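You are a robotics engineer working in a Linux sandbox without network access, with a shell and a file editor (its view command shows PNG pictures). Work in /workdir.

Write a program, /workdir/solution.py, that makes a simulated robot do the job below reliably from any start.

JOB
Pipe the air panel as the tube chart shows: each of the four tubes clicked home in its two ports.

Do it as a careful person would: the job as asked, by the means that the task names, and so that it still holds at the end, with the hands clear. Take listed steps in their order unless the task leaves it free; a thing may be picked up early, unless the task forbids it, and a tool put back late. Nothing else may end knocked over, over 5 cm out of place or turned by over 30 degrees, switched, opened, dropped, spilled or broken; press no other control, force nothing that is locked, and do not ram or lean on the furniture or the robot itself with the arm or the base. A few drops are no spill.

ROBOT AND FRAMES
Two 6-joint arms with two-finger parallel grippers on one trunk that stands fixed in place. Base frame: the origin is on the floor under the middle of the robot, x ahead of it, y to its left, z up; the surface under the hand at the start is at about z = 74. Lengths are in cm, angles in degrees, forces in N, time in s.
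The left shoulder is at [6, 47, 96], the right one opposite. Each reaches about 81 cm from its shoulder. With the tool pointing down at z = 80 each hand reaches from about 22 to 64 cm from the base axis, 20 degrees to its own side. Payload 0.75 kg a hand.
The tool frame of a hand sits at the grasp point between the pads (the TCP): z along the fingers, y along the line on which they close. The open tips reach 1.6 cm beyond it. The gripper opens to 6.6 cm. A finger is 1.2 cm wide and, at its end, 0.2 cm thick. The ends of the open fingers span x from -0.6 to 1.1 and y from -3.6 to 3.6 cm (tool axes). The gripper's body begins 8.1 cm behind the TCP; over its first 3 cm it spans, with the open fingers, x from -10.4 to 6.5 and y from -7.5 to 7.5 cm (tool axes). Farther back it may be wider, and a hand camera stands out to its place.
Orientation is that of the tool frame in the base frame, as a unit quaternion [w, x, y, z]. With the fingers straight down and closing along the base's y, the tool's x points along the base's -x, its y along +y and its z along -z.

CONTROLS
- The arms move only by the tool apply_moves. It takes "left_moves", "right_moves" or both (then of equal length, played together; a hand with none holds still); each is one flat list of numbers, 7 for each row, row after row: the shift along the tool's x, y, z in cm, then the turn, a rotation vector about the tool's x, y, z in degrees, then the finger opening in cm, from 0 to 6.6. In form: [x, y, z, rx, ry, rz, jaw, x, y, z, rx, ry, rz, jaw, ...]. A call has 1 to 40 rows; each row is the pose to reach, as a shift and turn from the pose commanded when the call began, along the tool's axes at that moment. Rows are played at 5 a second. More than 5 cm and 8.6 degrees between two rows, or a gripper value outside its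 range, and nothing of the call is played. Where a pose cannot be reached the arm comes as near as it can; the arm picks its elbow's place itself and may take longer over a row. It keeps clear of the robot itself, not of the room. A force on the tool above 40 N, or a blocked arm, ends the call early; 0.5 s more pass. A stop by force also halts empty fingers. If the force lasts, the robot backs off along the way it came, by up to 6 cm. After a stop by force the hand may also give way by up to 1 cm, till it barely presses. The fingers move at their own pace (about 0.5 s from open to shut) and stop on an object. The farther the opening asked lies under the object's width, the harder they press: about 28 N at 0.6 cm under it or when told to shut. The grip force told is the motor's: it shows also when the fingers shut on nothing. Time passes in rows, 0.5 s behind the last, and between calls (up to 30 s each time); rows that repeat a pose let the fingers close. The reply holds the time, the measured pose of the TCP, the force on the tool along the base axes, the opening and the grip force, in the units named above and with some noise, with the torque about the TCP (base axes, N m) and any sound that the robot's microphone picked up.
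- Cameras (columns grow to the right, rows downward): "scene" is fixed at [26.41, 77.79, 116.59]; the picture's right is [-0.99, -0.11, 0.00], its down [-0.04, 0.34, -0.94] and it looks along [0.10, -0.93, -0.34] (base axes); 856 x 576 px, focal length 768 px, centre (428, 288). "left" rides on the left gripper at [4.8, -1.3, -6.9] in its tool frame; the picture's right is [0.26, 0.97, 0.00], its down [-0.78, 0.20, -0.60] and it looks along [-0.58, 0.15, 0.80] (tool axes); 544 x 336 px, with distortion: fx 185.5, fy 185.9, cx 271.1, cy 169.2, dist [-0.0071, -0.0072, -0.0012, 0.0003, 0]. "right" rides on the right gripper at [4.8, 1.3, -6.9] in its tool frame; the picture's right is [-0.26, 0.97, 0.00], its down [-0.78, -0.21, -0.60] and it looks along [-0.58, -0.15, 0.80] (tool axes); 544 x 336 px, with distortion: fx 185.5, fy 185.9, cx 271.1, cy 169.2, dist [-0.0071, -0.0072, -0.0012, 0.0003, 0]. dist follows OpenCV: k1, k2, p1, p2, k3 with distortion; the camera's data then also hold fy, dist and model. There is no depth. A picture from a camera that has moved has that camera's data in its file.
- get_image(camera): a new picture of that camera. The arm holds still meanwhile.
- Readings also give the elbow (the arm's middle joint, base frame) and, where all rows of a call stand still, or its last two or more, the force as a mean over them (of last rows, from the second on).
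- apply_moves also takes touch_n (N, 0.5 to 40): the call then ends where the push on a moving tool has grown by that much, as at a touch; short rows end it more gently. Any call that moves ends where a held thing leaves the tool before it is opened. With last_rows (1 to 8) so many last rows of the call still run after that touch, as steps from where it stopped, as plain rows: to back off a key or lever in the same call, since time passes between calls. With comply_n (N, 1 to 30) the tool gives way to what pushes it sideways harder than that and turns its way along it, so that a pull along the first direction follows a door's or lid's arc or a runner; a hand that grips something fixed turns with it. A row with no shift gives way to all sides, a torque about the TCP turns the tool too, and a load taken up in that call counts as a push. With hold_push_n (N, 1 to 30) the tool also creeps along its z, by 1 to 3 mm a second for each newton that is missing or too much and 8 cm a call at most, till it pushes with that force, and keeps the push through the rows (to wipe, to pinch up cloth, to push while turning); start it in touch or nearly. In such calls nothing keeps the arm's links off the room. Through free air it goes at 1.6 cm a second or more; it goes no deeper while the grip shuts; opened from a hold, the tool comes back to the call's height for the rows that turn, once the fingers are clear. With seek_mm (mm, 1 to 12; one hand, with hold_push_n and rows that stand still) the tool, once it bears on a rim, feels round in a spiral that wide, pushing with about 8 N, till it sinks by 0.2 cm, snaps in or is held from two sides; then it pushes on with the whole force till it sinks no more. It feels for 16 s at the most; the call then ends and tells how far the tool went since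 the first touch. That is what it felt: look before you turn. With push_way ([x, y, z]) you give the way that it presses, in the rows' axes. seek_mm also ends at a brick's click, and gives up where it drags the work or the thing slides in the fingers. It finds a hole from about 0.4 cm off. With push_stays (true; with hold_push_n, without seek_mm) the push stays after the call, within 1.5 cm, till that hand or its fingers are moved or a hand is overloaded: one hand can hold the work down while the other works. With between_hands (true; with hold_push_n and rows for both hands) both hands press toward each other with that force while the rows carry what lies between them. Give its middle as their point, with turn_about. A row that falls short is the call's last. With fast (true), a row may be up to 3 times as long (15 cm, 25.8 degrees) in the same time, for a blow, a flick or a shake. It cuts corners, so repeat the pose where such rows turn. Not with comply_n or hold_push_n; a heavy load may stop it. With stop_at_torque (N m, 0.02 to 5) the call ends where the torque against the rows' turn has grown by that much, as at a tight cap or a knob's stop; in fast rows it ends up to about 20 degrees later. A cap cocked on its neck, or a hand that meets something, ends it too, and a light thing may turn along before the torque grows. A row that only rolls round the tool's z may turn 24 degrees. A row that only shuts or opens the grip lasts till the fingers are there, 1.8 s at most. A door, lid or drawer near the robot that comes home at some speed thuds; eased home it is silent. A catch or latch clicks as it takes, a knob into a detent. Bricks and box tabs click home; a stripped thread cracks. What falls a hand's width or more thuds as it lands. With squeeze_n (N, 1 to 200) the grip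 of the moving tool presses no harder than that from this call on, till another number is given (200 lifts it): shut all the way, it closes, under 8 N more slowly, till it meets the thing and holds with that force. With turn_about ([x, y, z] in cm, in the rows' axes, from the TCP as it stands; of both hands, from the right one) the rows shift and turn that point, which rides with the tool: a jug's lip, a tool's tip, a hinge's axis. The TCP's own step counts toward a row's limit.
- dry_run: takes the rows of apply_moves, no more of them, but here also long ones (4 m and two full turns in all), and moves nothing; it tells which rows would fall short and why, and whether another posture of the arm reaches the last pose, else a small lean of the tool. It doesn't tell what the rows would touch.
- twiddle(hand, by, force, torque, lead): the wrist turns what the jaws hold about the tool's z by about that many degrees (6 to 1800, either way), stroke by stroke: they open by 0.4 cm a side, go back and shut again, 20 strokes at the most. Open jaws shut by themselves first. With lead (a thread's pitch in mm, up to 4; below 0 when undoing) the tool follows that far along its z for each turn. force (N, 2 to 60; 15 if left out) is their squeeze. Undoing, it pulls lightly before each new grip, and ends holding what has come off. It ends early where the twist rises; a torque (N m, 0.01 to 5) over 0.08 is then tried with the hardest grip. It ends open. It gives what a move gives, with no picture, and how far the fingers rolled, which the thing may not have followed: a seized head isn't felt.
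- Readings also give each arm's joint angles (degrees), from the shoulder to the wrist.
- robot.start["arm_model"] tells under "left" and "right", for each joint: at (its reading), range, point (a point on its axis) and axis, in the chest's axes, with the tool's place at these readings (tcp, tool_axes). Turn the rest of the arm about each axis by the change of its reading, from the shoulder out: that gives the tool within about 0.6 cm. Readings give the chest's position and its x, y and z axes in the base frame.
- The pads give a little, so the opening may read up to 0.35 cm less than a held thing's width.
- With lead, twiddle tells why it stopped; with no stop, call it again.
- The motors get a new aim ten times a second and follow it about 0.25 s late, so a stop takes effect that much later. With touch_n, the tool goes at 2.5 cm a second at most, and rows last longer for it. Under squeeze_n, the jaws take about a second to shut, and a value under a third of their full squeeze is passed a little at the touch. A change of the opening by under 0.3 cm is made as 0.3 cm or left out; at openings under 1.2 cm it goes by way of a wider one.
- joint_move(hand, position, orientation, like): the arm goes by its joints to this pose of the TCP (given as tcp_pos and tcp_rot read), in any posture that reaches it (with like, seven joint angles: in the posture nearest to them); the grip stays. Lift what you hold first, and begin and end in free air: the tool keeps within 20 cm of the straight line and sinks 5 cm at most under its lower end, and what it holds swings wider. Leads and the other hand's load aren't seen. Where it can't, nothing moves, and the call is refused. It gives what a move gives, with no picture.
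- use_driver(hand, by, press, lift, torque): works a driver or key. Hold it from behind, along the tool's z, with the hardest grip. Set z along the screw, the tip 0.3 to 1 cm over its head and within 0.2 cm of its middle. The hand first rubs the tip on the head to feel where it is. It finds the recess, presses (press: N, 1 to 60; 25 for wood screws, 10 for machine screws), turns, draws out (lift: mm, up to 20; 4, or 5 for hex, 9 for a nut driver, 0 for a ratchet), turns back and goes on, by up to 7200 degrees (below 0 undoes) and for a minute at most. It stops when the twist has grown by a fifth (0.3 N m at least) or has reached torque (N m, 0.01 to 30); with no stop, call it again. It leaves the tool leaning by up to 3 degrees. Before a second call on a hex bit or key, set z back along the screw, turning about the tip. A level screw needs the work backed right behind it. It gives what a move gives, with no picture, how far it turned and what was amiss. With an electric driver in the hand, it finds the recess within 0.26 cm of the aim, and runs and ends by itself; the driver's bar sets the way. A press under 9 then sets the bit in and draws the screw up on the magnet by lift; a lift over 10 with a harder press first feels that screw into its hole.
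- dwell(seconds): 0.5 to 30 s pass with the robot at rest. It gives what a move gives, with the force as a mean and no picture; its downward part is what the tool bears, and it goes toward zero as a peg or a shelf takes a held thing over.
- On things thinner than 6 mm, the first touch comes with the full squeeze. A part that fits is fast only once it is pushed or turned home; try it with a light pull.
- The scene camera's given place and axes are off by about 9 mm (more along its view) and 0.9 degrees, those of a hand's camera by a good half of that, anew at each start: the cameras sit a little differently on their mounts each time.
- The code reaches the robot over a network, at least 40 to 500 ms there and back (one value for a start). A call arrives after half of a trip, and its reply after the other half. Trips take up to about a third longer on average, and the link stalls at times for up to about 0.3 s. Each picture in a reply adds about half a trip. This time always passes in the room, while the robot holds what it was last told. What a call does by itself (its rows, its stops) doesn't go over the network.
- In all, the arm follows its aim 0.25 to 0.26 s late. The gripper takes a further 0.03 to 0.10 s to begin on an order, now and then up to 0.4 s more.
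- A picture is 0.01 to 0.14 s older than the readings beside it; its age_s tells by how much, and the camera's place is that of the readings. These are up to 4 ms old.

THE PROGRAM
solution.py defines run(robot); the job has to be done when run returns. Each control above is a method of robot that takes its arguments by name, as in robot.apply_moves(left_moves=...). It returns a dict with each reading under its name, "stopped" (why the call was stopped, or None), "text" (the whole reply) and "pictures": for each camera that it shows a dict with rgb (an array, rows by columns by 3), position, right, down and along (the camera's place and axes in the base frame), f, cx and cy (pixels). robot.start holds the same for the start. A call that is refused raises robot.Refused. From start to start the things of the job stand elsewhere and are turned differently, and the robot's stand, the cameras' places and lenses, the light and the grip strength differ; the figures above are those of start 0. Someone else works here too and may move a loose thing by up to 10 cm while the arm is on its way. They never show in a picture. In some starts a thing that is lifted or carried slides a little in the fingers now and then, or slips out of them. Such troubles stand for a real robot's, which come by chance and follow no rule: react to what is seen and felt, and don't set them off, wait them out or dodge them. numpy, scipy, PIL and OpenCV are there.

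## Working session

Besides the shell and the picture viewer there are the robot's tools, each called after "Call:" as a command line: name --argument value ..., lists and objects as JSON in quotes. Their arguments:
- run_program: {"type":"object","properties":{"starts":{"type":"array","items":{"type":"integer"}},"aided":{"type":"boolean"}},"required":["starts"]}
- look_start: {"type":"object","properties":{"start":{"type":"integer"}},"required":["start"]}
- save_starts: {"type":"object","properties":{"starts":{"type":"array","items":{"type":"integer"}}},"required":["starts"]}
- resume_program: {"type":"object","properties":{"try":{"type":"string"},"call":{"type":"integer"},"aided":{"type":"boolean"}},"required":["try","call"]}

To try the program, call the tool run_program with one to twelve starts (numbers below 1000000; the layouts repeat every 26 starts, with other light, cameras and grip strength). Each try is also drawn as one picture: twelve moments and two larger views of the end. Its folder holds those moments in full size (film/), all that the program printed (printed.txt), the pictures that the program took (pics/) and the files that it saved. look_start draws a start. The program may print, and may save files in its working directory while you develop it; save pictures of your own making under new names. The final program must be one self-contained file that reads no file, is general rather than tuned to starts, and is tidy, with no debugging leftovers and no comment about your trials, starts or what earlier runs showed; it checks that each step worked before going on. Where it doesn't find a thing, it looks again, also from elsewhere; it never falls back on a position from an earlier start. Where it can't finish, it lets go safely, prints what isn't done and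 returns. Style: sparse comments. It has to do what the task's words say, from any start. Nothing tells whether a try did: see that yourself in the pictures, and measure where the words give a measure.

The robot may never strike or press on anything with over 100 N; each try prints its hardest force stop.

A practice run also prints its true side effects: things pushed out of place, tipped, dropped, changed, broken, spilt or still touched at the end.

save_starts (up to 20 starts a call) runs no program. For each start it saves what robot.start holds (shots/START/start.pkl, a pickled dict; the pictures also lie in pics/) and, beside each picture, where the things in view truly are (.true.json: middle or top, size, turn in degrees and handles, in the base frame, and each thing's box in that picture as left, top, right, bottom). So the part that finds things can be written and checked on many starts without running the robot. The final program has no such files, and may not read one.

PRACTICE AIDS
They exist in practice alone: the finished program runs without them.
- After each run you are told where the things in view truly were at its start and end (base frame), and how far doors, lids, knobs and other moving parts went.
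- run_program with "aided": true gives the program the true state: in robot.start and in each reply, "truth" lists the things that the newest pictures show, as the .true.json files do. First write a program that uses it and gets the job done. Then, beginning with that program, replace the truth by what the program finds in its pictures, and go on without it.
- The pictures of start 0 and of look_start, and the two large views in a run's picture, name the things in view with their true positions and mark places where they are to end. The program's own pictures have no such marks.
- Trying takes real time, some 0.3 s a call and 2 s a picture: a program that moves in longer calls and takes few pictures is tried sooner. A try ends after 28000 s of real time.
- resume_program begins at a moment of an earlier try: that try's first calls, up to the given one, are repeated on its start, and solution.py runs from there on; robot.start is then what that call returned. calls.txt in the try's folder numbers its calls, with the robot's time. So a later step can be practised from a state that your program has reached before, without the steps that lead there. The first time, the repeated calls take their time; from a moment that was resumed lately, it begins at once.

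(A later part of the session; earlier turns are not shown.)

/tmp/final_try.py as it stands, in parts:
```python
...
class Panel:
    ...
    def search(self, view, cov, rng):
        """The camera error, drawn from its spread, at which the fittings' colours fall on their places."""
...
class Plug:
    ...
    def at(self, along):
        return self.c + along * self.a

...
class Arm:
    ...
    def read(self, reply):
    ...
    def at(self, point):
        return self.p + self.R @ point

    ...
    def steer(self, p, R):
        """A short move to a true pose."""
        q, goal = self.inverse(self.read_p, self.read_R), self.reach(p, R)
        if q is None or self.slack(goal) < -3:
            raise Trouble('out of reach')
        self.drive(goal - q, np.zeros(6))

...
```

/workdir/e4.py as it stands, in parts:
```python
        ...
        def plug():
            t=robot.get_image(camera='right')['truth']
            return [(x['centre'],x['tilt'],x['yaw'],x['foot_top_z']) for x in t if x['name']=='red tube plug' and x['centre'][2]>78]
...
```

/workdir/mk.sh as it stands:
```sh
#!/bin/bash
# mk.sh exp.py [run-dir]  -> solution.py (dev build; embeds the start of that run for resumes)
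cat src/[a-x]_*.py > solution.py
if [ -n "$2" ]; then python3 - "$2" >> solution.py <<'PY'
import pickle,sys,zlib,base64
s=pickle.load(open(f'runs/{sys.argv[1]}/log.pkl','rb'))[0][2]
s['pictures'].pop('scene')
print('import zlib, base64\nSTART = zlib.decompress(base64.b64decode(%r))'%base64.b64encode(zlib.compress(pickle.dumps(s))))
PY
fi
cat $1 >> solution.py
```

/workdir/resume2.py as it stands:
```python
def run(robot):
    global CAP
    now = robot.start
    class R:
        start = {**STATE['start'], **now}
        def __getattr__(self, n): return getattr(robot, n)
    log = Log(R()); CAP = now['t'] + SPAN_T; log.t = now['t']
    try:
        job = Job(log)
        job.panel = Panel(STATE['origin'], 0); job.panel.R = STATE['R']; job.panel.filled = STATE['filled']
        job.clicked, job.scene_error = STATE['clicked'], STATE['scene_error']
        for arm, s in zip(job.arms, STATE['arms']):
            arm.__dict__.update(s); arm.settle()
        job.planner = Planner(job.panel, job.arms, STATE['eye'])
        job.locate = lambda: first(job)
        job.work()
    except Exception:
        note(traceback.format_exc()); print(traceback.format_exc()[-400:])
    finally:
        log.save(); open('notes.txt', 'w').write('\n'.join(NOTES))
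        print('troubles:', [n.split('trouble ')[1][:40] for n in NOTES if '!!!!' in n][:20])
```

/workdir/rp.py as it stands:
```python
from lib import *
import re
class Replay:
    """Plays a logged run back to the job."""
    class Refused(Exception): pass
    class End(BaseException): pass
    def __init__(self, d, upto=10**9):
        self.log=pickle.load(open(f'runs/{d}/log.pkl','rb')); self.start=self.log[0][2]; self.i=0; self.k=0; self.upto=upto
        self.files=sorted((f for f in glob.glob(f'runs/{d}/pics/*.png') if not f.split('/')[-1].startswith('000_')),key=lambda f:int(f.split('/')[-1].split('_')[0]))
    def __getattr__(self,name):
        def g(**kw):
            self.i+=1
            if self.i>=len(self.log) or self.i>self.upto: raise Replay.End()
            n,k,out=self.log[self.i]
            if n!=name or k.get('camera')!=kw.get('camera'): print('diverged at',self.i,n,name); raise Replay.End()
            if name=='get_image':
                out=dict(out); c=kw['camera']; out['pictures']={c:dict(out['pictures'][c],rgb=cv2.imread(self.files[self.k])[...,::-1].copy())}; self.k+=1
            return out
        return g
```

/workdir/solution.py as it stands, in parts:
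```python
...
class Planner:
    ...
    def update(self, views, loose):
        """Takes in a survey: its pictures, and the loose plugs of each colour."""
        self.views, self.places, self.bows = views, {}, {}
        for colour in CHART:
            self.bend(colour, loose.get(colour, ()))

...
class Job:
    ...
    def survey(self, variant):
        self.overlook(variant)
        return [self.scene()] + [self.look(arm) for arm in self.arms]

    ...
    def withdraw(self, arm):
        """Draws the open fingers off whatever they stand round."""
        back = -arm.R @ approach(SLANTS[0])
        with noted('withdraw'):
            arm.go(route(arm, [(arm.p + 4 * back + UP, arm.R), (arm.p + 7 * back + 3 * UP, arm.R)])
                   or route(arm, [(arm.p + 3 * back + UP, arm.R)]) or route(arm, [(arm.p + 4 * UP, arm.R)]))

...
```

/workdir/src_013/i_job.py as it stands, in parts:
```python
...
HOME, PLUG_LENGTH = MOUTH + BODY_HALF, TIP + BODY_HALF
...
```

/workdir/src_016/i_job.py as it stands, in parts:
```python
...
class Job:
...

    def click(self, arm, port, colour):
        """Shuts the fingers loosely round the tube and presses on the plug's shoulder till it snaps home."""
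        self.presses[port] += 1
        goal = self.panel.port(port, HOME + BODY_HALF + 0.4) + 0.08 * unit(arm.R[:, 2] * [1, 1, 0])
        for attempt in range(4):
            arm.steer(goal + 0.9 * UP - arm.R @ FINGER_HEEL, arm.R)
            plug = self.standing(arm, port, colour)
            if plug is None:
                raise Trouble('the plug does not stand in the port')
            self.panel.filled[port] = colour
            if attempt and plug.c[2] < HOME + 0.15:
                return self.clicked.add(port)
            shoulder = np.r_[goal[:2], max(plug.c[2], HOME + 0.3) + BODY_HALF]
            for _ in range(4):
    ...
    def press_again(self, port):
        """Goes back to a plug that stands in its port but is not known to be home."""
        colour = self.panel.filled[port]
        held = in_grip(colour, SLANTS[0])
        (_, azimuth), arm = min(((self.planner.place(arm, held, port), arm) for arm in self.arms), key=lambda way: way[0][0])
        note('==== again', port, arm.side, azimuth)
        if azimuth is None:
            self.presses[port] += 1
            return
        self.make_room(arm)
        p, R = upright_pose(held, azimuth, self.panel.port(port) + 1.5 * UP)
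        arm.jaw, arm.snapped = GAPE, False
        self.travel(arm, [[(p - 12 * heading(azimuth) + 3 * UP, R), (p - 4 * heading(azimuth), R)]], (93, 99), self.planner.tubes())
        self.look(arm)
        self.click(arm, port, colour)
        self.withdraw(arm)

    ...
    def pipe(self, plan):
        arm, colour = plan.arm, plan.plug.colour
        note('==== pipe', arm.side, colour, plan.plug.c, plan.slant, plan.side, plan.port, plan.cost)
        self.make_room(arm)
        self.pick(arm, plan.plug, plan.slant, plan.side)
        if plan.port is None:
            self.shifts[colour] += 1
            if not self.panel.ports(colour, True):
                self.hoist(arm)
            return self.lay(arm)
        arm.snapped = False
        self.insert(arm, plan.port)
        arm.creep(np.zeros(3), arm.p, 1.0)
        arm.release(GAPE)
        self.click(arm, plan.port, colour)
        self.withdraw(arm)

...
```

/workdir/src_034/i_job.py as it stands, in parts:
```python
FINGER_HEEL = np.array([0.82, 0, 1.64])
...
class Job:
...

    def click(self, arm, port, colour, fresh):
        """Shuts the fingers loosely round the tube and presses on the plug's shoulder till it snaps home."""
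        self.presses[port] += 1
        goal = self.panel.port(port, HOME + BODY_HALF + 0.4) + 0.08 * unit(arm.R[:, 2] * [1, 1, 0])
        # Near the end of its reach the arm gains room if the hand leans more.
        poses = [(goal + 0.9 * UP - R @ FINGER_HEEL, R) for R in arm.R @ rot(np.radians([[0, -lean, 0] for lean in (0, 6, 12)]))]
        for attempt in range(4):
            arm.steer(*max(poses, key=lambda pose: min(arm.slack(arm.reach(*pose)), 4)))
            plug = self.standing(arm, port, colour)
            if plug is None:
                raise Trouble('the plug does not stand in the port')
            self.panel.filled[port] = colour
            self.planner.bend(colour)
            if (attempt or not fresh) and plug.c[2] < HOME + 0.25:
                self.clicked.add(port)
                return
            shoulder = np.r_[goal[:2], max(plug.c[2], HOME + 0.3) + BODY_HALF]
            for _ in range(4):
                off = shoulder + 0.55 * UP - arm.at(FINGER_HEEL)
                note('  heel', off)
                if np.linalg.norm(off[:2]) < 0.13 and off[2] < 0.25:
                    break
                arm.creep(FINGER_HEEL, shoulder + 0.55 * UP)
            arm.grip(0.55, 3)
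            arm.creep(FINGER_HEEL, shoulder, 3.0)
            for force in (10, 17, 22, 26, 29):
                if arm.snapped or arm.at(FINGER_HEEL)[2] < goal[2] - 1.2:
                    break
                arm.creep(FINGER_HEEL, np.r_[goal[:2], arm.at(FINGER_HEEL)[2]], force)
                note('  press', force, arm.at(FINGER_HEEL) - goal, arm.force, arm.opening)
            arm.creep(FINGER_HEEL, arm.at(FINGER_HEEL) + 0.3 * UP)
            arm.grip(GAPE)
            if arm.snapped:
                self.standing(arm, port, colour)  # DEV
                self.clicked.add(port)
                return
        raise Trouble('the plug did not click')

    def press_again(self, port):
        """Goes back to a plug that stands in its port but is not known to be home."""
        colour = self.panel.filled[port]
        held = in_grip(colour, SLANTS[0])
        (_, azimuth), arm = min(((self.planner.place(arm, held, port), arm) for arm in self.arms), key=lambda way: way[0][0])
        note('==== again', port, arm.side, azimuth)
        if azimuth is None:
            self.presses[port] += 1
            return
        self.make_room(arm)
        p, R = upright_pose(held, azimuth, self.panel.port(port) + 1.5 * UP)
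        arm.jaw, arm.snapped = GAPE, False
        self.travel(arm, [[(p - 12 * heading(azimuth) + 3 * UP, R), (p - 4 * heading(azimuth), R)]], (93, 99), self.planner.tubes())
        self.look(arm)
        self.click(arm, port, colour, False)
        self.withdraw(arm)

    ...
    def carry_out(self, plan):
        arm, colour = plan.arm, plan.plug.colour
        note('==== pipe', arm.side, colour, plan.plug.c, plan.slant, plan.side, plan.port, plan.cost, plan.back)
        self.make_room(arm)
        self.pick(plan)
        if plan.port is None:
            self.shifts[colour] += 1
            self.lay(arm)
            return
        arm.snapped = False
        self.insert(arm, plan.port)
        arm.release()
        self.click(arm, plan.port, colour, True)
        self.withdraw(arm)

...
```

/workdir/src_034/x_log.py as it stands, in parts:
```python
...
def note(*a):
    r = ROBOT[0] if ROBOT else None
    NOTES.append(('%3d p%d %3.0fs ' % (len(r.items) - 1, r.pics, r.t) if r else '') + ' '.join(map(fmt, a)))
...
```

```bash
cd /workdir; python3 - <<'E'
import glob,re,collections
import numpy as np
rows=[]
for f in sorted(glob.glob('runs/03[134]_*/notes.txt')):
    L=open(f).read().split('\n')
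    cur=[];port=None
    for i,l in enumerate(L):
        m=re.search(r'insert (\w+)',l)
        if m: port=m.group(1)
        m=re.search(r'press (\d+) \[(.*?)\] \[(.*?)\]',l)
        if m:
            sn='snap' in L[i-1]
            cur.append((int(m.group(1)),[float(x) for x in m.group(2).split()],[float(x) for x in m.group(3).split()],sn))
        elif cur and 'snap' not in l:
            rows.append((f.split('/')[1],port,cur));cur=[]
c=collections.Counter((r[2][-1][0],r[2][-1][3]) for r in rows)
print(sorted(c.items()))
for r in rows:
    if r[2][-1][0]>=26 or not r[2][-1][3]:
        print(r[0],r[1],[(p[0],p[1][2],p[2][2]) for p in r[2]],r[2][-1][3])
print(collections.Counter((r[1],r[2][-1][0]) for r in rows))
E
```

```text
[((10, False), 5), ((17, True), 164), ((22, True), 113), ((26, True), 10), ((29, False), 1)]
031_start312 PEDAL [(10, 0.27, 5.4), (17, 0.05, 14.6), (22, 0.01, 15.6), (26, -0.41, 20.4)] True
031_start314 PEDAL [(10, 0.47, 4.2), (17, 0.05, 15.1), (22, 0.0, 16.2), (26, -0.43, 22.8)] True
031_start315 PUSH [(10, 0.4, 4.7), (17, 0.01, 14.8), (22, 0.01, 16.0), (26, -0.42, 22.5)] True
031_start320 B [(10, 0.23, 6.3)] False
031_start320 PULL [(10, 0.56, 7.0)] False
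031_start320 P [(10, 0.25, 3.7)] False
031_start320 AIR [(10, 0.47, 5.9)] False
031_start322 PULL [(10, 0.21, 5.4), (17, 0.04, 16.4), (22, -0.07, 14.1), (26, -0.36, 22.8)] True
031_start322 P [(10, 0.16, 12.0), (17, -0.0, 14.8), (22, -0.16, 14.8), (26, -0.41, 24.3)] True
033_start325 AIR [(10, 0.26, 3.8), (17, 0.04, 15.5), (22, 0.05, 13.3), (26, -0.37, 20.8)] True
033_start328 AIR [(10, 0.43, 6.8)] False
033_start333 AIR [(10, 0.3, 5.8), (17, 0.08, 17.4), (22, 0.01, 17.4), (26, -0.42, 25.1)] True
034_start337 B [(10, 0.36, 4.8), (17, 0.09, 16.3), (22, 0.06, 15.6), (26, -0.33, 24.3)] True
034_start347 PEDAL [(10, 0.22, 4.1), (17, 0.06, 14.8), (22, -0.0, 13.6), (26, -0.34, 22.2)] True
034_start359 PUSH [(10, 0.24, 12.4), (17, 0.06, 17.2), (22, -0.01, 21.0), (26, -0.15, 24.6), (29, -0.25, 26.6)] False
034_start360 PEDAL [(10, 0.38, 5.8), (17, 0.09, 16.0), (22, -0.1, 12.6), (26, -0.38, 22.5)] True
Counter({('X', 17): 26, ('PULL', 17): 25, ('A', 17): 23, ('PUSH', 17): 22, ('B', 22): 21, ('P', 17): 20, ('AIR', 17): 18, ('AIR', 22): 16, ('PEDAL', 22): 16, ('PEDAL', 17): 16, ('P', 22): 15, ('B', 17): 14, ('A', 22): 13, ('PUSH', 22): 12, ('PULL', 22): 10, ('X', 22): 10, ('PEDAL', 26): 4, ('AIR', 10): 2, ('AIR', 26): 2, ('PUSH', 26): 1, ('B', 10): 1, ('PULL', 10): 1, ('P', 10): 1, ('PULL', 26): 1, ('P', 26): 1, ('B', 26): 1, ('PUSH', 29): 1})
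```

```bash
cd /workdir; python3 - <<'E'
import glob,re
import numpy as np
d=[]
for f in sorted(glob.glob('runs/03[134]_*/notes.txt')):
    L=open(f).read().split('\n')
    for i,l in enumerate(L):
        m=re.search(r'press (\d+) \[(.*?)\] \[(.*?)\]',l)
        if m and 'snap' in L[i-1]:
            d.append(float(m.group(2).split()[2]))
d=np.array(d);print(len(d),d.mean(),d.std(),np.percentile(d,[0,1,5,50,95,99,100]))
E
python3 - <<'E'
import re
p='/workdir/src/i_job.py'
s=open(p).read()
s=s.replace("""    def click(self, arm, port, colour, fresh):
        \"\"\"Shuts the fingers loosely round the tube and presses on the plug's shoulder till it snaps home.\"\"\"
        self.presses[port] += 1
""","""    def click(self, arm, port, colour):
        \"\"\"Shuts the fingers loosely round the tube and presses on the plug's shoulder till it snaps home.

        A plug that is home already makes no sound: it is known by standing at its full depth under two full presses.\"\"\"
        self.presses[port] += 1
""")
s=s.replace("""        for attempt in range(4):
            arm.steer(*max(poses""","""        deep = 0
        for _ in range(4):
            arm.steer(*max(poses""")
s=s.replace("if (attempt or not fresh) and plug.c[2] < HOME + 0.25:","if deep >= 2 and plug.c[2] < HOME + 0.3:")
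s=s.replace("for force in (10, 17, 22, 26, 29):","for force in (10, 17, 22, 26, 29, 32):")
s=s.replace("""                note('  press', force, arm.at(FINGER_HEEL) - goal, arm.force, arm.opening)
""","""                note('  press', force, arm.at(FINGER_HEEL) - goal, arm.force, arm.opening)
            deep += -0.7 < arm.at(FINGER_HEEL)[2] - goal[2] < -0.32
""")
s=s.replace("self.click(arm, port, colour, False)","self.click(arm, port, colour)").replace("self.click(arm, plan.port, colour, True)","self.click(arm, plan.port, colour)")
open(p,'w').write(s)
E
diff src/i_job.py src_034/i_job.py; cat mkstate.py; sed -n 140,165p runs/034_start359/calls.txt | cut -c1-120
```

```text
287 -0.357595818815331 0.04110160415422731 [-0.47   -0.4414 -0.42   -0.36   -0.29   -0.2486 -0.21  ]
365,368c365,366
<     def click(self, arm, port, colour):
<         """Shuts the fingers loosely round the tube and presses on the plug's shoulder till it snaps home.
< 
<         A plug that is home already makes no sound: it is known by standing at its full depth under two full presses."""
---
>     def click(self, arm, port, colour, fresh):
>         """Shuts the fingers loosely round the tube and presses on the plug's shoulder till it snaps home."""
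373,374c371
<         deep = 0
<         for _ in range(4):
---
>         for attempt in range(4):
381c378
<             if deep >= 2 and plug.c[2] < HOME + 0.3:
---
>             if (attempt or not fresh) and plug.c[2] < HOME + 0.25:
393c390
<             for force in (10, 17, 22, 26, 29, 32):
---
>             for force in (10, 17, 22, 26, 29):
398d394
<             deep += -0.7 < arm.at(FINGER_HEEL)[2] - goal[2] < -0.32
421c417
<         self.click(arm, port, colour)
---
>         self.click(arm, port, colour, False)
447c443
<         self.click(arm, plan.port, colour)
---
>         self.click(arm, plan.port, colour, True)
# mkstate.py srcdir run call  -> state.b64 : the job's state when that call has returned
import sys,glob,pickle,zlib,base64
srcdir,d,upto=sys.argv[1],sys.argv[2],int(sys.argv[3])
src=open('rp.py').read().replace('from lib import *','')
for _f in sorted(glob.glob(srcdir+'/[a-x]_*.py')): exec(compile(open(_f).read(),_f,'exec'))
exec(src)
robot=Log(Replay(d,upto)); job=Job(robot)
try: job.work()
except Replay.End: pass
print(len(robot.items)-1, NOTES[-2:])
keys=('error','spread','band','band_spread','load','q','aim','jaw','mount','aim_known')
S=dict(start={k:v for k,v in robot.start.items() if k not in('pictures','truth')},origin=job.panel.origin,R=job.panel.R,filled=job.panel.filled,clicked=job.clicked,scene_error=job.scene_error,eye=job.planner.eye,arms=[{k:getattr(a,k) for k in keys} for a in job.arms])
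print(S['filled'],S['clicked'])
open('state.b64','w').write("import zlib, base64\nSTATE = pickle.loads(zlib.decompress(base64.b64decode(%r)))\n"%base64.b64encode(zlib.compress(pickle.dumps(S))))
140 286.0 s apply_moves
141 288.8 s apply_moves
142 291.6 s apply_moves
143 294.4 s apply_moves
144 297.3 s apply_moves
145 300.5 s apply_moves
146 300.8 s get_image
147 301.5 s get_image
148 304.7 s apply_moves
149 306.1 s apply_moves
150 308.9 s apply_moves
151 309.3 s get_image
152 311.3 s apply_moves
153 314.4 s apply_moves
154 317.2 s apply_moves
155 320.2 s apply_moves
156 323.4 s apply_moves
157 326.9 s apply_moves
158 330.4 s apply_moves
159 333.8 s apply_moves
160 335.2 s apply_moves
161 337.5 s apply_moves
162 338.0 s get_image
163 340.1 s apply_moves
164 340.7 s dry_run
165 346.3 s apply_moves
```

```bash
cd /workdir; python3 mkstate.py src_034 034_start359 161 && ./mk.sh resume2.py && cat state.b64 >> solution.py && cat >> solution.py <<'E'
SPAN_T = 5
def first(job):
    arm=job.arms[1]; job.planner.update([], {}); arm.snapped=False
    job.click(arm,'PUSH','red')
    note('clicked', job.clicked)
    arm.snapped=False
    job.clicked.discard('PUSH')
    job.click(arm,'PUSH','red')
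    note('clicked', job.clicked)
    job.withdraw(arm); return job.survey(0)
E
```

```text
161 ['157 p42 327s   press 26 [-0.04 0.04 -0.15] [8.40 6.50 24.60] 0.57', '158 p42 330s   press 29 [-0.06 0.05 -0.25] [3.80 5.20 26.60] 0.57']
{'A': 'red', 'PUSH': 'red'} {'A'}
```

Call:
resume_program --try "034_start359" --call 161

```text
start 359: the program ran to its end; ended at 463 s after 48 calls; force stops 0; side effects: none; picture: runs/035_start359/film.png
truly, at the start (base frame, cm): blue air tube middle [34.3, -4.6, 74.4]; blue tube plug middle [35.3, 11.8, 74.7], turned 40.0 degrees; blue tube plug middle [33.1, -20.9, 74.7], turned 6.0 degrees; yellow air tube middle [27.9, 0.6, 74.4]; yellow tube plug middle [30.3, 16.9, 74.7], turned -2.0 degrees; yellow tube plug middle [24.9, -15.5, 74.7], turned -2.0 degrees; red air tube middle [35.6, -12.6, 74.4]; red tube plug middle [36.6, 3.8, 74.7], turned 4.0 degrees; red tube plug middle [34.4, -28.9, 74.7], turned 3.0 degrees; green air tube middle [37.1, -17.2, 74.8]; green tube plug middle [31.5, -1.8, 74.8], turned -171.0 degrees; green tube plug middle [42.4, -32.8, 74.7], turned 19.0 degrees; cylinder barrel middle [50.0, -49.5, 78.8], turned -90.0 degrees; stepped seal middle [38.5, -49.5, 74.5], turned -90.0 degrees; magnet ring middle [28.5, -49.5, 74.4], turned -90.0 degrees; tube chart middle [72.9, -10.0, 87.3], turned -86.0 degrees
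truly, at the end (base frame, cm): blue air tube middle [34.0, -4.5, 74.4]; blue tube plug middle [35.0, 11.9, 74.8], turned -6.0 degrees; blue tube plug middle [33.2, -20.9, 74.8], turned 177.0 degrees; yellow air tube middle [27.9, 0.6, 74.4]; yellow tube plug middle [30.3, 16.9, 74.7], turned -2.0 degrees; yellow tube plug middle [24.9, -15.5, 74.7], turned -2.0 degrees; red air tube middle [52.1, -7.5, 88.7]; red tube plug middle [55.7, -8.0, 80.2], turned 28.0 degrees; red tube plug middle [47.3, -7.5, 80.2], turned -16.0 degrees; green air tube middle [41.0, -14.5, 74.4]; green tube plug middle [40.3, 1.9, 74.8], turned -180.0 degrees; green tube plug middle [42.1, -30.9, 74.8], turned 7.0 degrees; magnet ring middle [28.5, -49.5, 74.4], turned -90.0 degrees; stepped seal middle [38.5, -49.5, 74.5], turned -90.0 degrees; service box middle [40.5, 42.5, 75.8], turned -90.0 degrees; cylinder barrel middle [50.0, -49.5, 78.8], turned -90.0 degrees
troubles: []
```

```bash
cd /workdir; grep -nE 'clicked|!!!!|snap|press|stands|heard' runs/035_start359/notes.txt
```

```text
2:  2 p1 340s   stands [-0.05 -0.08 0.21] [0.00 0.04 -1.00] 0.69
4:  5 p1 354s   press 10 [-0.05 -0.02 -0.20] [2.80 2.00 4.40] 0.59
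5:  6 p1 357s     ['heard: snap']
6:  6 p1 357s   press 17 [0.06 0.05 -0.44] [1.50 0.80 17.20] 0.57
8:  9 p2 361s   stands [-0.02 -0.05 0.06] [-0.01 0.01 -1.00] 0.72
9:  9 p2 361s clicked {'PUSH', 'A'}
11: 11 p3 364s   stands [-0.02 -0.04 0.06] [0.00 0.03 -1.00] 0.75
16: 17 p3 385s   press 10 [-0.12 -0.01 -0.31] [4.70 3.30 4.50] 0.59
17: 18 p3 388s   press 17 [0.01 0.09 -0.39] [-3.00 -2.30 18.40] 0.56
18: 19 p3 391s   press 22 [-0.10 -0.01 -0.37] [6.00 4.60 14.60] 0.59
19: 20 p3 394s   press 26 [-0.03 0.05 -0.43] [-0.10 0.90 24.10] 0.59
20: 21 p3 398s   press 29 [-0.04 0.05 -0.44] [1.60 1.30 29.90] 0.59
21: 22 p3 401s   press 32 [-0.02 0.04 -0.45] [-0.10 1.10 32.90] 0.59
23: 26 p4 409s   stands [-0.03 -0.02 0.07] [0.04 0.07 -1.00] 0.78
26: 30 p4 424s   press 10 [-0.12 -0.12 -0.37] [-0.90 0.40 11.20] 0.57
27: 31 p4 427s   press 17 [-0.04 -0.08 -0.37] [-1.80 -1.30 18.60] 0.56
28: 32 p4 430s   press 22 [-0.03 -0.06 -0.38] [-5.40 -3.80 22.70] 0.56
29: 33 p4 433s   press 26 [-0.02 -0.05 -0.40] [-5.20 -3.00 25.00] 0.56
30: 34 p4 437s   press 29 [0.01 -0.05 -0.42] [-3.50 -1.90 30.30] 0.56
31: 35 p4 440s   press 32 [0.03 -0.04 -0.44] [0.80 -1.10 36.40] 0.56
33: 39 p5 448s   stands [-0.03 -0.04 0.08] [0.04 0.07 -1.00] 0.80
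34: 39 p5 448s clicked {'PUSH', 'A'}
```

```bash
cd /workdir; sed -i 's/for force in (10, 17, 22, 26, 29, 32):/for force in (10, 17, 22, 26, 29):/' src/i_job.py; ./mk.sh main.py; python3 -c "import ast;ast.parse(open('solution.py').read())"; rm -rf src_036; cp -r src src_036; cat main.py; df -h . | tail -1
```

```text
plain_run = run
def run(robot):
    robot = Log(robot)
    try:
        plain_run(robot)
    finally:
        robot.save(); open('notes.txt', 'w').write('\n'.join(NOTES))
/dev/vda        252G   11G   71G  14% /
```

Call:
run_program --starts '[364,365,366,367,368,369,370,371,372,373,374,375]'

```text
start 364: the program ran to its end; ended at 752 s after 431 calls; force stops 0; side effects: none; picture: runs/036_start364/film.png
truly, at the start (base frame, cm): blue air tube middle [34.1, -13.1, 74.4]; blue tube plug middle [33.2, 3.2, 74.7], turned 11.0 degrees; blue tube plug middle [35.0, -29.5, 74.7], turned 11.0 degrees; yellow air tube middle [29.2, 4.8, 74.6]; yellow tube plug middle [33.4, 20.6, 74.7], turned -7.0 degrees; yellow tube plug middle [24.8, -11.0, 74.8], turned 78.0 degrees; red air tube middle [38.2, -6.0, 74.4]; red tube plug middle [38.3, 10.4, 74.7], turned 5.0 degrees; red tube plug middle [38.1, -22.4, 74.7], turned 3.0 degrees; green air tube middle [26.5, -5.5, 74.4]; green tube plug middle [27.1, 10.9, 74.7], turned 57.0 degrees; green tube plug middle [25.3, -21.9, 74.7], turned 6.0 degrees; cylinder barrel middle [50.0, -44.5, 78.8], turned -90.0 degrees; stepped seal middle [38.5, -44.5, 74.5], turned -90.0 degrees; magnet ring middle [28.5, -44.5, 74.4], turned -90.0 degrees; tube chart middle [72.1, 4.6, 87.3], turned -92.0 degrees
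truly, at the end (base frame, cm): blue air tube middle [51.8, 9.2, 88.1]; blue tube plug middle [55.7, 16.0, 80.2], turned -163.0 degrees; blue tube plug middle [47.3, 2.0, 80.2], turned 21.0 degrees; yellow air tube middle [47.3, 11.1, 88.7]; yellow tube plug middle [47.3, 16.0, 80.2], turned -151.0 degrees; yellow tube plug middle [47.3, 6.5, 80.2], turned -45.0 degrees; red air tube middle [51.7, -2.8, 88.7]; red tube plug middle [47.3, -2.5, 80.2], turned -156.0 degrees; red tube plug middle [55.7, -3.0, 80.2], turned 4.0 degrees; green air tube middle [51.6, -11.8, 88.6]; green tube plug middle [47.3, -7.0, 80.2], turned -159.0 degrees; green tube plug middle [55.7, -16.0, 80.2], turned -7.0 degrees; magnet ring middle [28.5, -44.5, 74.4], turned -90.0 degrees; stepped seal middle [38.5, -44.5, 74.5], turned -90.0 degrees; cylinder barrel middle [50.0, -44.5, 78.8], turned -90.0 degrees; service box middle [40.5, 47.5, 75.8], turned -90.0 degrees
All four tubes are clicked home.

start 365: the program ran to its end; ended at 929 s after 530 calls; force stops 0; side effects: none; picture: runs/036_start365/film.png
truly, at the start (base frame, cm): blue air tube middle [33.6, 8.8, 74.4]; blue tube plug middle [33.6, 25.2, 74.7], turned 6.0 degrees; blue tube plug middle [33.6, -7.6, 74.7], turned 4.0 degrees; yellow air tube middle [35.0, -1.1, 74.7]; yellow tube plug middle [31.5, 14.9, 74.8], turned 98.0 degrees; yellow tube plug middle [37.6, -17.3, 74.7], turned 152.0 degrees; red air tube middle [40.1, 15.6, 74.4]; red tube plug middle [40.8, 32.0, 74.7], turned 3.0 degrees; red tube plug middle [39.4, -0.8, 74.7], turned 1.0 degrees; green air tube middle [29.5, 1.8, 74.4]; green tube plug middle [28.2, 18.2, 74.7], turned 56.0 degrees; green tube plug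 middle [30.2, -14.6, 74.7], turned 14.0 degrees; magnet ring middle [28.5, -34.5, 74.4], turned -90.0 degrees
truly, at the end (base frame, cm): blue air tube middle [51.8, 19.1, 88.1]; blue tube plug middle [55.7, 26.0, 80.2], turned 140.0 degrees; blue tube plug middle [47.3, 12.0, 80.2], turned 23.0 degrees; yellow air tube middle [48.1, 20.6, 88.7]; yellow tube plug middle [47.3, 26.0, 80.2], turned -146.0 degrees; yellow tube plug middle [47.3, 16.5, 80.2], turned -27.0 degrees; red air tube middle [51.7, 7.4, 88.8]; red tube plug middle [47.3, 7.5, 80.2], turned -157.0 degrees; red tube plug middle [55.7, 7.0, 80.2], turned 1.0 degrees; green air tube middle [51.6, -1.7, 88.6]; green tube plug middle [47.3, 3.0, 80.2], turned -156.0 degrees; green tube plug middle [55.7, -6.0, 80.2], turned -42.0 degrees; magnet ring middle [28.5, -34.5, 74.4], turned -90.0 degrees; stepped seal middle [38.5, -34.5, 74.5], turned -90.0 degrees; cylinder barrel middle [50.0, -34.5, 78.8], turned -90.0 degrees
green tube: the plug has slid in the fingers
yellow tube: the plug is not where it was
All four tubes are clicked home.

start 366: the program ran to its end; ended at 1238 s after 713 calls; force stops 0; side effects: none; picture: runs/036_start366/film.png
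truly, at the start (base frame, cm): blue air tube middle [35.4, -17.8, 74.7]; blue tube plug middle [35.2, -1.4, 74.8], turned 87.0 degrees; blue tube plug middle [36.6, -34.1, 74.7], turned 3.0 degrees; yellow air tube middle [33.0, -0.8, 74.4]; yellow tube plug middle [33.8, 15.6, 74.7], turned 3.0 degrees; yellow tube plug middle [31.5, -17.1, 74.7], turned 0.0 degrees; red air tube middle [35.9, -8.2, 74.4]; red tube plug middle [40.0, 7.7, 74.8], turned 168.0 degrees; red tube plug middle [31.3, -23.9, 74.8], turned -15.0 degrees; green air tube middle [52.9, 3.9, 77.0]; green tube plug middle [40.2, -4.9, 75.3], turned -63.0 degrees; green tube plug middle [66.2, 13.0, 74.8], turned 128.0 degrees; cylinder barrel middle [50.0, -49.5, 78.8], turned -90.0 degrees; stepped seal middle [38.5, -49.5, 74.5], turned -90.0 degrees; magnet ring middle [28.5, -49.5, 74.4], turned -90.0 degrees; tube chart middle [74.0, -13.2, 87.3], turned -89.0 degrees
truly, at the end (base frame, cm): blue air tube middle [51.3, 3.6, 88.1]; blue tube plug middle [47.3, -3.0, 80.2], turned 148.0 degrees; blue tube plug middle [55.7, 11.0, 80.2], turned -89.0 degrees; yellow air tube middle [47.6, 6.3, 88.7]; yellow tube plug middle [47.3, 1.5, 80.2], turned -134.0 degrees; yellow tube plug middle [47.3, 11.0, 80.2], turned 30.0 degrees; red air tube middle [51.8, -7.8, 88.7]; red tube plug middle [47.3, -7.5, 80.2], turned -176.0 degrees; red tube plug middle [55.7, -8.0, 80.2], turned 5.0 degrees; green air tube middle [49.3, -17.5, 87.9]; green tube plug middle [55.7, -21.0, 80.2], turned 106.0 degrees; green tube plug middle [47.3, -12.0, 80.2], turned -114.0 degrees; magnet ring middle [28.5, -49.5, 74.4], turned -90.0 degrees; stepped seal middle [38.5, -49.5, 74.5], turned -90.0 degrees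; service box middle [40.5, 42.5, 75.8], turned -90.0 degrees; cylinder barrel middle [50.0, -49.5, 78.8], turned -90.0 degrees
green tube: the plug has slid in the fingers
green tube: the stem did not go in
All four tubes are clicked home.

start 367: the program ran to its end; ended at 930 s after 531 calls; force stops 0; side effects: none; picture: runs/036_start367/film.png
truly, at the start (base frame, cm): blue air tube middle [33.8, 8.7, 74.7]; blue tube plug middle [34.8, 25.0, 74.7], turned -4.0 degrees; blue tube plug middle [32.5, -7.7, 74.8], turned 88.0 degrees; yellow air tube middle [25.2, -1.4, 74.4]; yellow tube plug middle [25.7, 15.0, 74.7], turned 4.0 degrees; yellow tube plug middle [24.0, -17.8, 74.7], turned 5.0 degrees; red air tube middle [38.5, -11.7, 74.4]; red tube plug middle [39.8, 4.6, 74.7], turned 2.0 degrees; red tube plug middle [37.1, -28.1, 74.7], turned -1.0 degrees; green air tube middle [34.1, -2.2, 74.4]; green tube plug middle [31.8, 14.1, 74.7], turned -173.0 degrees; green tube plug middle [36.5, -18.4, 74.7], turned 11.0 degrees; cylinder barrel middle [50.0, -44.5, 78.8], turned -90.0 degrees; stepped seal middle [38.5, -44.5, 74.5], turned -90.0 degrees; magnet ring middle [28.5, -44.5, 74.4], turned -90.0 degrees; service box middle [40.5, 47.5, 75.8], turned -90.0 degrees
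truly, at the end (base frame, cm): blue air tube middle [51.3, 8.5, 88.1]; blue tube plug middle [47.3, 2.0, 80.2], turned 99.0 degrees; blue tube plug middle [55.7, 16.0, 80.2], turned -69.0 degrees; yellow air tube middle [47.8, 11.3, 88.7]; yellow tube plug middle [47.3, 6.5, 80.2], turned 152.0 degrees; yellow tube plug middle [47.3, 16.0, 80.2], turned 16.0 degrees; red air tube middle [51.8, -3.0, 88.8]; red tube plug middle [55.7, -3.0, 80.2], turned 105.0 degrees; red tube plug middle [47.3, -2.5, 80.2], turned -22.0 degrees; green air tube middle [52.0, -11.4, 88.6]; green tube plug middle [47.3, -7.0, 80.2], turned 149.0 degrees; green tube plug middle [55.7, -16.0, 80.2], turned 41.0 degrees; magnet ring middle [28.5, -44.5, 74.4], turned -90.0 degrees; stepped seal middle [38.5, -44.5, 74.5], turned -90.0 degrees; cylinder barrel middle [50.0, -44.5, 78.8], turned -90.0 degrees; service box middle [40.5, 47.5, 75.8], turned -90.0 degrees
yellow tube: the plug has slid in the fingers
yellow tube: the plug is not where it was
yellow tube: the plug cannot be taken this way
All four tubes are clicked home.

start 368: the program ran to its end; ended at 1017 s after 508 calls; force stops 0; side effects: none; picture: runs/036_start368/film.png
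truly, at the start (base frame, cm): blue air tube middle [31.4, 5.2, 74.4]; blue tube plug middle [29.4, 21.5, 74.7], turned 7.0 degrees; blue tube plug middle [33.2, -11.1, 74.7], turned 4.0 degrees; yellow air tube middle [25.4, 5.6, 74.4]; yellow tube plug middle [24.3, 22.0, 74.7], turned 10.0 degrees; yellow tube plug middle [25.9, -10.8, 74.7], turned 10.0 degrees; red air tube middle [36.4, -7.5, 74.4]; red tube plug middle [37.9, 8.8, 74.7], turned 1.0 degrees; red tube plug middle [34.9, -23.8, 74.7], turned -2.0 degrees; green air tube middle [27.4, -11.6, 74.4]; green tube plug middle [27.7, 4.7, 74.7], turned 8.0 degrees; green tube plug middle [24.6, -27.7, 74.7], turned -11.0 degrees; cylinder barrel middle [50.0, -44.5, 78.8], turned -90.0 degrees; stepped seal middle [38.5, -44.5, 74.5], turned -90.0 degrees; magnet ring middle [28.5, -44.5, 74.4], turned -90.0 degrees; tube chart middle [71.4, 2.5, 87.3], turned -88.0 degrees
truly, at the end (base frame, cm): blue air tube middle [51.6, 9.2, 88.1]; blue tube plug middle [55.7, 16.0, 80.2], turned -149.0 degrees; blue tube plug middle [47.3, 2.0, 80.2], turned -30.0 degrees; yellow air tube middle [47.6, 10.8, 88.6]; yellow tube plug middle [47.3, 6.5, 80.2], turned -129.0 degrees; yellow tube plug middle [47.3, 16.0, 80.2], turned -22.0 degrees; red air tube middle [51.8, -3.1, 88.8]; red tube plug middle [55.7, -3.0, 80.2], turned 131.0 degrees; red tube plug middle [47.3, -2.5, 80.2], turned -23.0 degrees; green air tube middle [51.9, -11.5, 88.7]; green tube plug middle [47.3, -7.0, 80.2], turned 151.0 degrees; green tube plug middle [55.7, -16.0, 80.2], turned 70.0 degrees; magnet ring middle [28.5, -44.5, 74.4], turned -90.0 degrees; stepped seal middle [38.5, -44.5, 74.5], turned -90.0 degrees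; cylinder barrel middle [50.0, -44.5, 78.8], turned -90.0 degrees; service box middle [40.5, 47.5, 75.8], turned -90.0 degrees
yellow tube: the plug is not where it was
yellow tube: the plug has slid in the fingers
All four tubes are clicked home.

start 369: the program ran to its end; ended at 863 s after 473 calls; force stops 0; side effects: none; picture: runs/036_start369/film.png
truly, at the start (base frame, cm): blue air tube middle [32.3, 0.9, 74.4]; blue tube plug middle [31.4, 17.3, 74.7], turned -180.0 degrees; blue tube plug middle [33.2, -15.5, 74.7], turned 2.0 degrees; yellow air tube middle [29.5, 14.5, 75.1]; yellow tube plug middle [33.5, 30.0, 74.8], turned 174.0 degrees; yellow tube plug middle [21.3, 0.6, 74.7], turned -36.0 degrees; red air tube middle [38.9, 0.3, 74.4]; red tube plug middle [39.4, 16.7, 74.7], turned 4.0 degrees; red tube plug middle [38.3, -16.1, 74.7], turned 2.0 degrees; green air tube middle [28.9, 10.3, 74.4]; green tube plug middle [28.6, 26.7, 74.7], turned 53.0 degrees; green tube plug middle [28.6, -6.1, 74.7], turned 11.0 degrees; stepped seal middle [38.5, -34.5, 74.5], turned -90.0 degrees; cylinder barrel middle [50.0, -34.5, 78.8], turned -90.0 degrees; magnet ring middle [28.5, -34.5, 74.4], turned -90.0 degrees; service box middle [40.5, 57.5, 75.8], turned -90.0 degrees
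truly, at the end (base frame, cm): blue air tube middle [51.9, 19.0, 88.1]; blue tube plug middle [55.7, 26.0, 80.2], turned -168.0 degrees; blue tube plug middle [47.3, 12.0, 80.2], turned -25.0 degrees; yellow air tube middle [47.2, 21.3, 88.7]; yellow tube plug middle [47.3, 26.0, 80.2], turned -154.0 degrees; yellow tube plug middle [47.3, 16.5, 80.2], turned -41.0 degrees; red air tube middle [51.8, 7.1, 88.8]; red tube plug middle [55.7, 7.0, 80.2], turned 123.0 degrees; red tube plug middle [47.3, 7.5, 80.2], turned 22.0 degrees; green air tube middle [51.8, -1.8, 88.6]; green tube plug middle [47.3, 3.0, 80.2], turned 154.0 degrees; green tube plug middle [55.7, -6.0, 80.2], turned -59.0 degrees; magnet ring middle [28.5, -34.5, 74.4], turned -90.0 degrees; stepped seal middle [38.5, -34.5, 74.5], turned -90.0 degrees; cylinder barrel middle [50.0, -34.5, 78.8], turned -90.0 degrees
All four tubes are clicked home.

start 370: the program ran to its end; ended at 912 s after 469 calls; force stops 0; side effects: none; picture: runs/036_start370/film.png
truly, at the start (base frame, cm): blue air tube middle [36.7, 0.7, 74.4]; blue tube plug middle [36.7, 17.1, 74.7], turned -2.0 degrees; blue tube plug middle [35.5, -15.6, 74.7], turned -7.0 degrees; yellow air tube middle [31.9, 16.7, 74.4]; yellow tube plug middle [30.7, 33.1, 74.7], turned 6.0 degrees; yellow tube plug middle [32.5, 0.3, 74.7], turned 7.0 degrees; red air tube middle [45.7, -0.2, 74.4]; red tube plug middle [45.7, 16.2, 74.7], turned 6.0 degrees; red tube plug middle [45.6, -16.6, 74.7], turned 3.0 degrees; green air tube middle [38.3, 16.0, 74.6]; green tube plug middle [41.1, 32.1, 74.8], turned -7.0 degrees; green tube plug middle [34.7, 0.0, 74.7], turned 165.0 degrees; service box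 middle [45.5, 57.5, 75.8], turned -90.0 degrees; magnet ring middle [33.5, -34.5, 74.4], turned -90.0 degrees; stepped seal middle [43.5, -34.5, 74.5], turned -90.0 degrees; cylinder barrel middle [55.0, -34.5, 78.8], turned -90.0 degrees
truly, at the end (base frame, cm): blue air tube middle [56.6, 19.2, 88.2]; blue tube plug middle [60.7, 26.0, 80.2], turned 114.0 degrees; blue tube plug middle [52.3, 12.0, 80.2], turned 45.0 degrees; yellow air tube middle [52.3, 21.5, 88.7]; yellow tube plug middle [52.3, 16.5, 80.2], turned -123.0 degrees; yellow tube plug middle [52.3, 26.0, 80.2], turned 46.0 degrees; red air tube middle [56.6, 7.1, 88.9]; red tube plug middle [60.7, 7.0, 80.2], turned 63.0 degrees; red tube plug middle [52.3, 7.5, 80.2], turned 41.0 degrees; green air tube middle [57.0, -1.4, 88.7]; green tube plug middle [52.3, 3.0, 80.2], turned 131.0 degrees; green tube plug middle [60.7, -6.0, 80.2], turned 36.0 degrees; magnet ring middle [33.5, -34.5, 74.4], turned -90.0 degrees; stepped seal middle [43.5, -34.5, 74.5], turned -90.0 degrees; cylinder barrel middle [55.0, -34.5, 78.8], turned -90.0 degrees
All four tubes are clicked home.

start 371: the program ran to its end; ended at 804 s after 449 calls; force stops 0; side effects: none; picture: runs/036_start371/film.png
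truly, at the start (base frame, cm): blue air tube middle [39.1, -11.2, 74.6]; blue tube plug middle [31.3, 2.9, 74.8], turned -133.0 degrees; blue tube plug middle [43.9, -26.8, 74.8], turned 16.0 degrees; yellow air tube middle [26.6, -11.4, 74.4]; yellow tube plug middle [24.2, 4.8, 74.7], turned 15.0 degrees; yellow tube plug middle [28.4, -27.7, 74.7], turned 15.0 degrees; red air tube middle [37.6, 4.1, 74.4]; red tube plug middle [36.9, 20.4, 74.7], turned 15.0 degrees; red tube plug middle [38.3, -12.3, 74.7], turned 2.0 degrees; green air tube middle [30.4, 0.7, 74.4]; green tube plug middle [29.8, 17.1, 74.7], turned 140.0 degrees; green tube plug middle [30.5, -15.7, 74.7], turned 10.0 degrees; magnet ring middle [28.5, -44.5, 74.4], turned -90.0 degrees; stepped seal middle [38.5, -44.5, 74.5], turned -90.0 degrees
truly, at the end (base frame, cm): blue air tube middle [52.3, 9.0, 88.1]; blue tube plug middle [47.3, 2.0, 80.2], turned -160.0 degrees; blue tube plug middle [55.7, 16.0, 80.2], turned -14.0 degrees; yellow air tube middle [47.3, 11.5, 88.7]; yellow tube plug middle [47.3, 16.0, 80.2], turned -91.0 degrees; yellow tube plug middle [47.3, 6.5, 80.2], turned 23.0 degrees; red air tube middle [51.7, -2.5, 88.8]; red tube plug middle [47.3, -2.5, 80.2], turned 164.0 degrees; red tube plug middle [55.7, -3.0, 80.2], turned 88.0 degrees; green air tube middle [51.9, -11.4, 88.6]; green tube plug middle [47.3, -7.0, 80.2], turned -166.0 degrees; green tube plug middle [55.7, -16.0, 80.2], turned 17.0 degrees; magnet ring middle [28.5, -44.5, 74.4], turned -90.0 degrees; stepped seal middle [38.5, -44.5, 74.5], turned -90.0 degrees; cylinder barrel middle [50.0, -44.5, 78.8], turned -90.0 degrees; service box middle [40.5, 47.5, 75.8], turned -90.0 degrees
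All four tubes are clicked home.

start 372: the program ran to its end; ended at 901 s after 475 calls; force stops 0; side effects: none; picture: runs/036_start372/film.png
truly, at the start (base frame, cm): blue air tube middle [34.8, 16.6, 74.4]; blue tube plug middle [34.0, 33.0, 74.7], turned 16.0 degrees; blue tube plug middle [35.4, 0.3, 74.7], turned 16.0 degrees; yellow air tube middle [27.0, 17.6, 74.4]; yellow tube plug middle [28.7, 34.0, 74.7], turned 1.0 degrees; yellow tube plug middle [24.8, 1.4, 74.7], turned -10.0 degrees; red air tube middle [40.0, 9.2, 76.2]; red tube plug middle [36.0, 21.7, 74.7], turned -7.0 degrees; red tube plug middle [51.7, 8.8, 76.8], turned -84.0 degrees; green air tube middle [38.7, 1.0, 74.9]; green tube plug middle [28.0, 8.7, 74.9], turned -95.0 degrees; green tube plug middle [38.2, -13.2, 74.8], turned -20.0 degrees; service box middle [40.5, 57.5, 75.8], turned -90.0 degrees; stepped seal middle [38.5, -34.5, 74.5], turned -90.0 degrees; cylinder barrel middle [50.0, -34.5, 78.8], turned -90.0 degrees; magnet ring middle [28.5, -34.5, 74.4], turned -90.0 degrees
truly, at the end (base frame, cm): blue air tube middle [51.7, 19.1, 88.2]; blue tube plug middle [47.3, 12.0, 80.2], turned -153.0 degrees; blue tube plug middle [55.7, 26.0, 80.2], turned -70.0 degrees; yellow air tube middle [47.4, 21.2, 88.7]; yellow tube plug middle [47.3, 26.0, 80.2], turned -158.0 degrees; yellow tube plug middle [47.3, 16.5, 80.2], turned -46.0 degrees; red air tube middle [51.6, 6.5, 88.7]; red tube plug middle [55.7, 7.0, 80.2], turned 58.0 degrees; red tube plug middle [47.3, 7.5, 80.2], turned 46.0 degrees; green air tube middle [52.0, -1.5, 88.5]; green tube plug middle [55.7, -6.0, 80.2], turned 174.0 degrees; green tube plug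 middle [47.3, 3.0, 80.2], turned 21.0 degrees; magnet ring middle [28.5, -34.5, 74.4], turned -90.0 degrees; stepped seal middle [38.5, -34.5, 74.5], turned -90.0 degrees; cylinder barrel middle [50.0, -34.5, 78.8], turned -90.0 degrees
All four tubes are clicked home.

start 373: the program ran to its end; ended at 813 s after 429 calls; force stops 0; side effects: none; picture: runs/036_start373/film.png
truly, at the start (base frame, cm): blue air tube middle [33.8, -16.7, 74.4]; blue tube plug middle [34.9, -0.3, 74.7], turned 4.0 degrees; blue tube plug middle [32.7, -33.0, 74.7], turned 4.0 degrees; yellow air tube middle [31.0, 0.7, 74.4]; yellow tube plug middle [29.4, 17.1, 74.7], turned 12.0 degrees; yellow tube plug middle [32.0, -15.6, 74.7], turned 12.0 degrees; red air tube middle [38.9, -0.6, 74.4]; red tube plug middle [37.6, 15.8, 74.7], turned 10.0 degrees; red tube plug middle [40.1, -16.9, 74.7], turned 8.0 degrees; green air tube middle [27.7, -14.4, 74.4]; green tube plug middle [28.0, 2.0, 74.7], turned 52.0 degrees; green tube plug middle [26.9, -30.8, 74.7], turned 9.0 degrees; service box middle [40.5, 42.5, 75.8], turned -90.0 degrees; stepped seal middle [38.5, -49.5, 74.5], turned -90.0 degrees; cylinder barrel middle [50.0, -49.5, 78.8], turned -90.0 degrees; magnet ring middle [28.5, -49.5, 74.4], turned -90.0 degrees
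truly, at the end (base frame, cm): blue air tube middle [51.9, 4.1, 88.1]; blue tube plug middle [55.7, 11.0, 80.2], turned 173.0 degrees; blue tube plug middle [47.3, -3.0, 80.2], turned 21.0 degrees; yellow air tube middle [47.5, 6.5, 88.7]; yellow tube plug middle [47.3, 1.5, 80.2], turned -173.0 degrees; yellow tube plug middle [47.3, 11.0, 80.2], turned 42.0 degrees; red air tube middle [51.6, -7.7, 88.8]; red tube plug middle [47.3, -7.5, 80.2], turned 159.0 degrees; red tube plug middle [55.7, -8.0, 80.2], turned 99.0 degrees; green air tube middle [51.6, -16.7, 88.6]; green tube plug middle [47.3, -12.0, 80.2], turned -158.0 degrees; green tube plug middle [55.7, -21.0, 80.2], turned -50.0 degrees; magnet ring middle [28.5, -49.5, 74.4], turned -90.0 degrees; stepped seal middle [38.5, -49.5, 74.5], turned -90.0 degrees; service box middle [40.5, 42.5, 75.8], turned -90.0 degrees; cylinder barrel middle [50.0, -49.5, 78.8], turned -90.0 degrees
All four tubes are clicked home.

start 374: the program ran to its end; ended at 989 s after 471 calls; force stops 0; side effects: none; picture: runs/036_start374/film.png
truly, at the start (base frame, cm): blue air tube middle [33.6, -19.0, 74.4]; blue tube plug middle [33.9, -2.6, 74.7], turned 6.0 degrees; blue tube plug middle [33.1, -35.4, 74.7], turned 7.0 degrees; yellow air tube middle [24.0, -14.5, 74.4]; yellow tube plug middle [24.4, 1.9, 74.7], turned 5.0 degrees; yellow tube plug middle [22.9, -30.9, 74.7], turned 5.0 degrees; red air tube middle [39.6, -12.0, 74.4]; red tube plug middle [39.4, 4.5, 74.7], turned 7.0 degrees; red tube plug middle [39.8, -28.4, 74.7], turned 4.0 degrees; green air tube middle [30.4, -3.8, 74.4]; green tube plug middle [32.2, 12.5, 74.7], turned 46.0 degrees; green tube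 plug middle [28.0, -20.1, 74.7], turned 3.0 degrees; cylinder barrel middle [50.0, -54.5, 78.8], turned -90.0 degrees; tube chart middle [72.7, -5.6, 87.3], turned -93.0 degrees; stepped seal middle [38.5, -54.5, 74.5], turned -90.0 degrees; magnet ring middle [28.5, -54.5, 74.4], turned -90.0 degrees
truly, at the end (base frame, cm): blue air tube middle [51.8, -0.9, 88.1]; blue tube plug middle [55.7, 6.0, 80.2], turned -176.0 degrees; blue tube plug middle [47.3, -8.0, 80.2], turned 23.0 degrees; yellow air tube middle [47.3, 1.1, 88.7]; yellow tube plug middle [47.3, 6.0, 80.2], turned -135.0 degrees; yellow tube plug middle [47.3, -3.5, 80.2], turned -66.0 degrees; red air tube middle [51.7, -12.5, 88.7]; red tube plug middle [47.3, -12.5, 80.2], turned -155.0 degrees; red tube plug middle [55.7, -13.0, 80.2], turned 4.0 degrees; green air tube middle [51.7, -21.6, 88.6]; green tube plug middle [47.3, -17.0, 80.2], turned -160.0 degrees; green tube plug middle [55.7, -26.0, 80.2], turned -6.0 degrees; service box middle [40.5, 37.5, 75.8], turned -90.0 degrees; magnet ring middle [28.5, -54.5, 74.4], turned -90.0 degrees; stepped seal middle [38.5, -54.5, 74.5], turned -90.0 degrees
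All four tubes are clicked home.

start 375: the program ran to its end; ended at 981 s after 531 calls; force stops 0; side effects: none; picture: runs/036_start375/film.png
truly, at the start (base frame, cm): blue air tube middle [41.6, 7.3, 76.9]; blue tube plug middle [38.5, 21.2, 74.7], turned -10.0 degrees; blue tube plug middle [53.1, 0.0, 75.8], turned -118.0 degrees; yellow air tube middle [28.3, 2.0, 74.7]; yellow tube plug middle [23.8, 17.3, 74.7], turned 4.0 degrees; yellow tube plug middle [38.3, -10.4, 74.8], turned -134.0 degrees; red air tube middle [35.1, 1.0, 74.4]; red tube plug middle [35.2, 17.4, 74.7], turned -5.0 degrees; red tube plug middle [35.8, -15.4, 74.7], turned 4.0 degrees; green air tube middle [27.3, -6.1, 74.4]; green tube plug middle [30.1, 10.0, 74.7], turned 144.0 degrees; green tube plug middle [24.0, -22.2, 74.7], turned 60.0 degrees; magnet ring middle [28.5, -44.5, 74.4], turned -90.0 degrees; stepped seal middle [38.5, -44.5, 74.5], turned -90.0 degrees; cylinder barrel middle [50.0, -44.5, 78.8], turned -90.0 degrees
truly, at the end (base frame, cm): blue air tube middle [52.3, 8.5, 88.1]; blue tube plug middle [47.3, 2.0, 80.2], turned 92.0 degrees; blue tube plug middle [55.7, 16.0, 80.2], turned -12.0 degrees; yellow air tube middle [46.1, 12.1, 88.6]; yellow tube plug middle [47.3, 6.5, 80.2], turned 129.0 degrees; yellow tube plug middle [47.3, 16.0, 80.2], turned 151.0 degrees; red air tube middle [51.8, -2.5, 88.8]; red tube plug middle [47.3, -2.5, 80.2], turned 157.0 degrees; red tube plug middle [55.7, -3.0, 80.2], turned 55.0 degrees; green air tube middle [51.6, -11.7, 88.6]; green tube plug middle [47.3, -7.0, 80.2], turned -157.0 degrees; green tube plug middle [55.7, -16.0, 80.2], turned -1.0 degrees; magnet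 ring middle [28.5, -44.5, 74.4], turned -90.0 degrees; stepped seal middle [38.5, -44.5, 74.5], turned -90.0 degrees; cylinder barrel middle [50.0, -44.5, 78.8], turned -90.0 degrees; service box middle [40.5, 47.5, 75.8], turned -90.0 degrees
All four tubes are clicked home.
```

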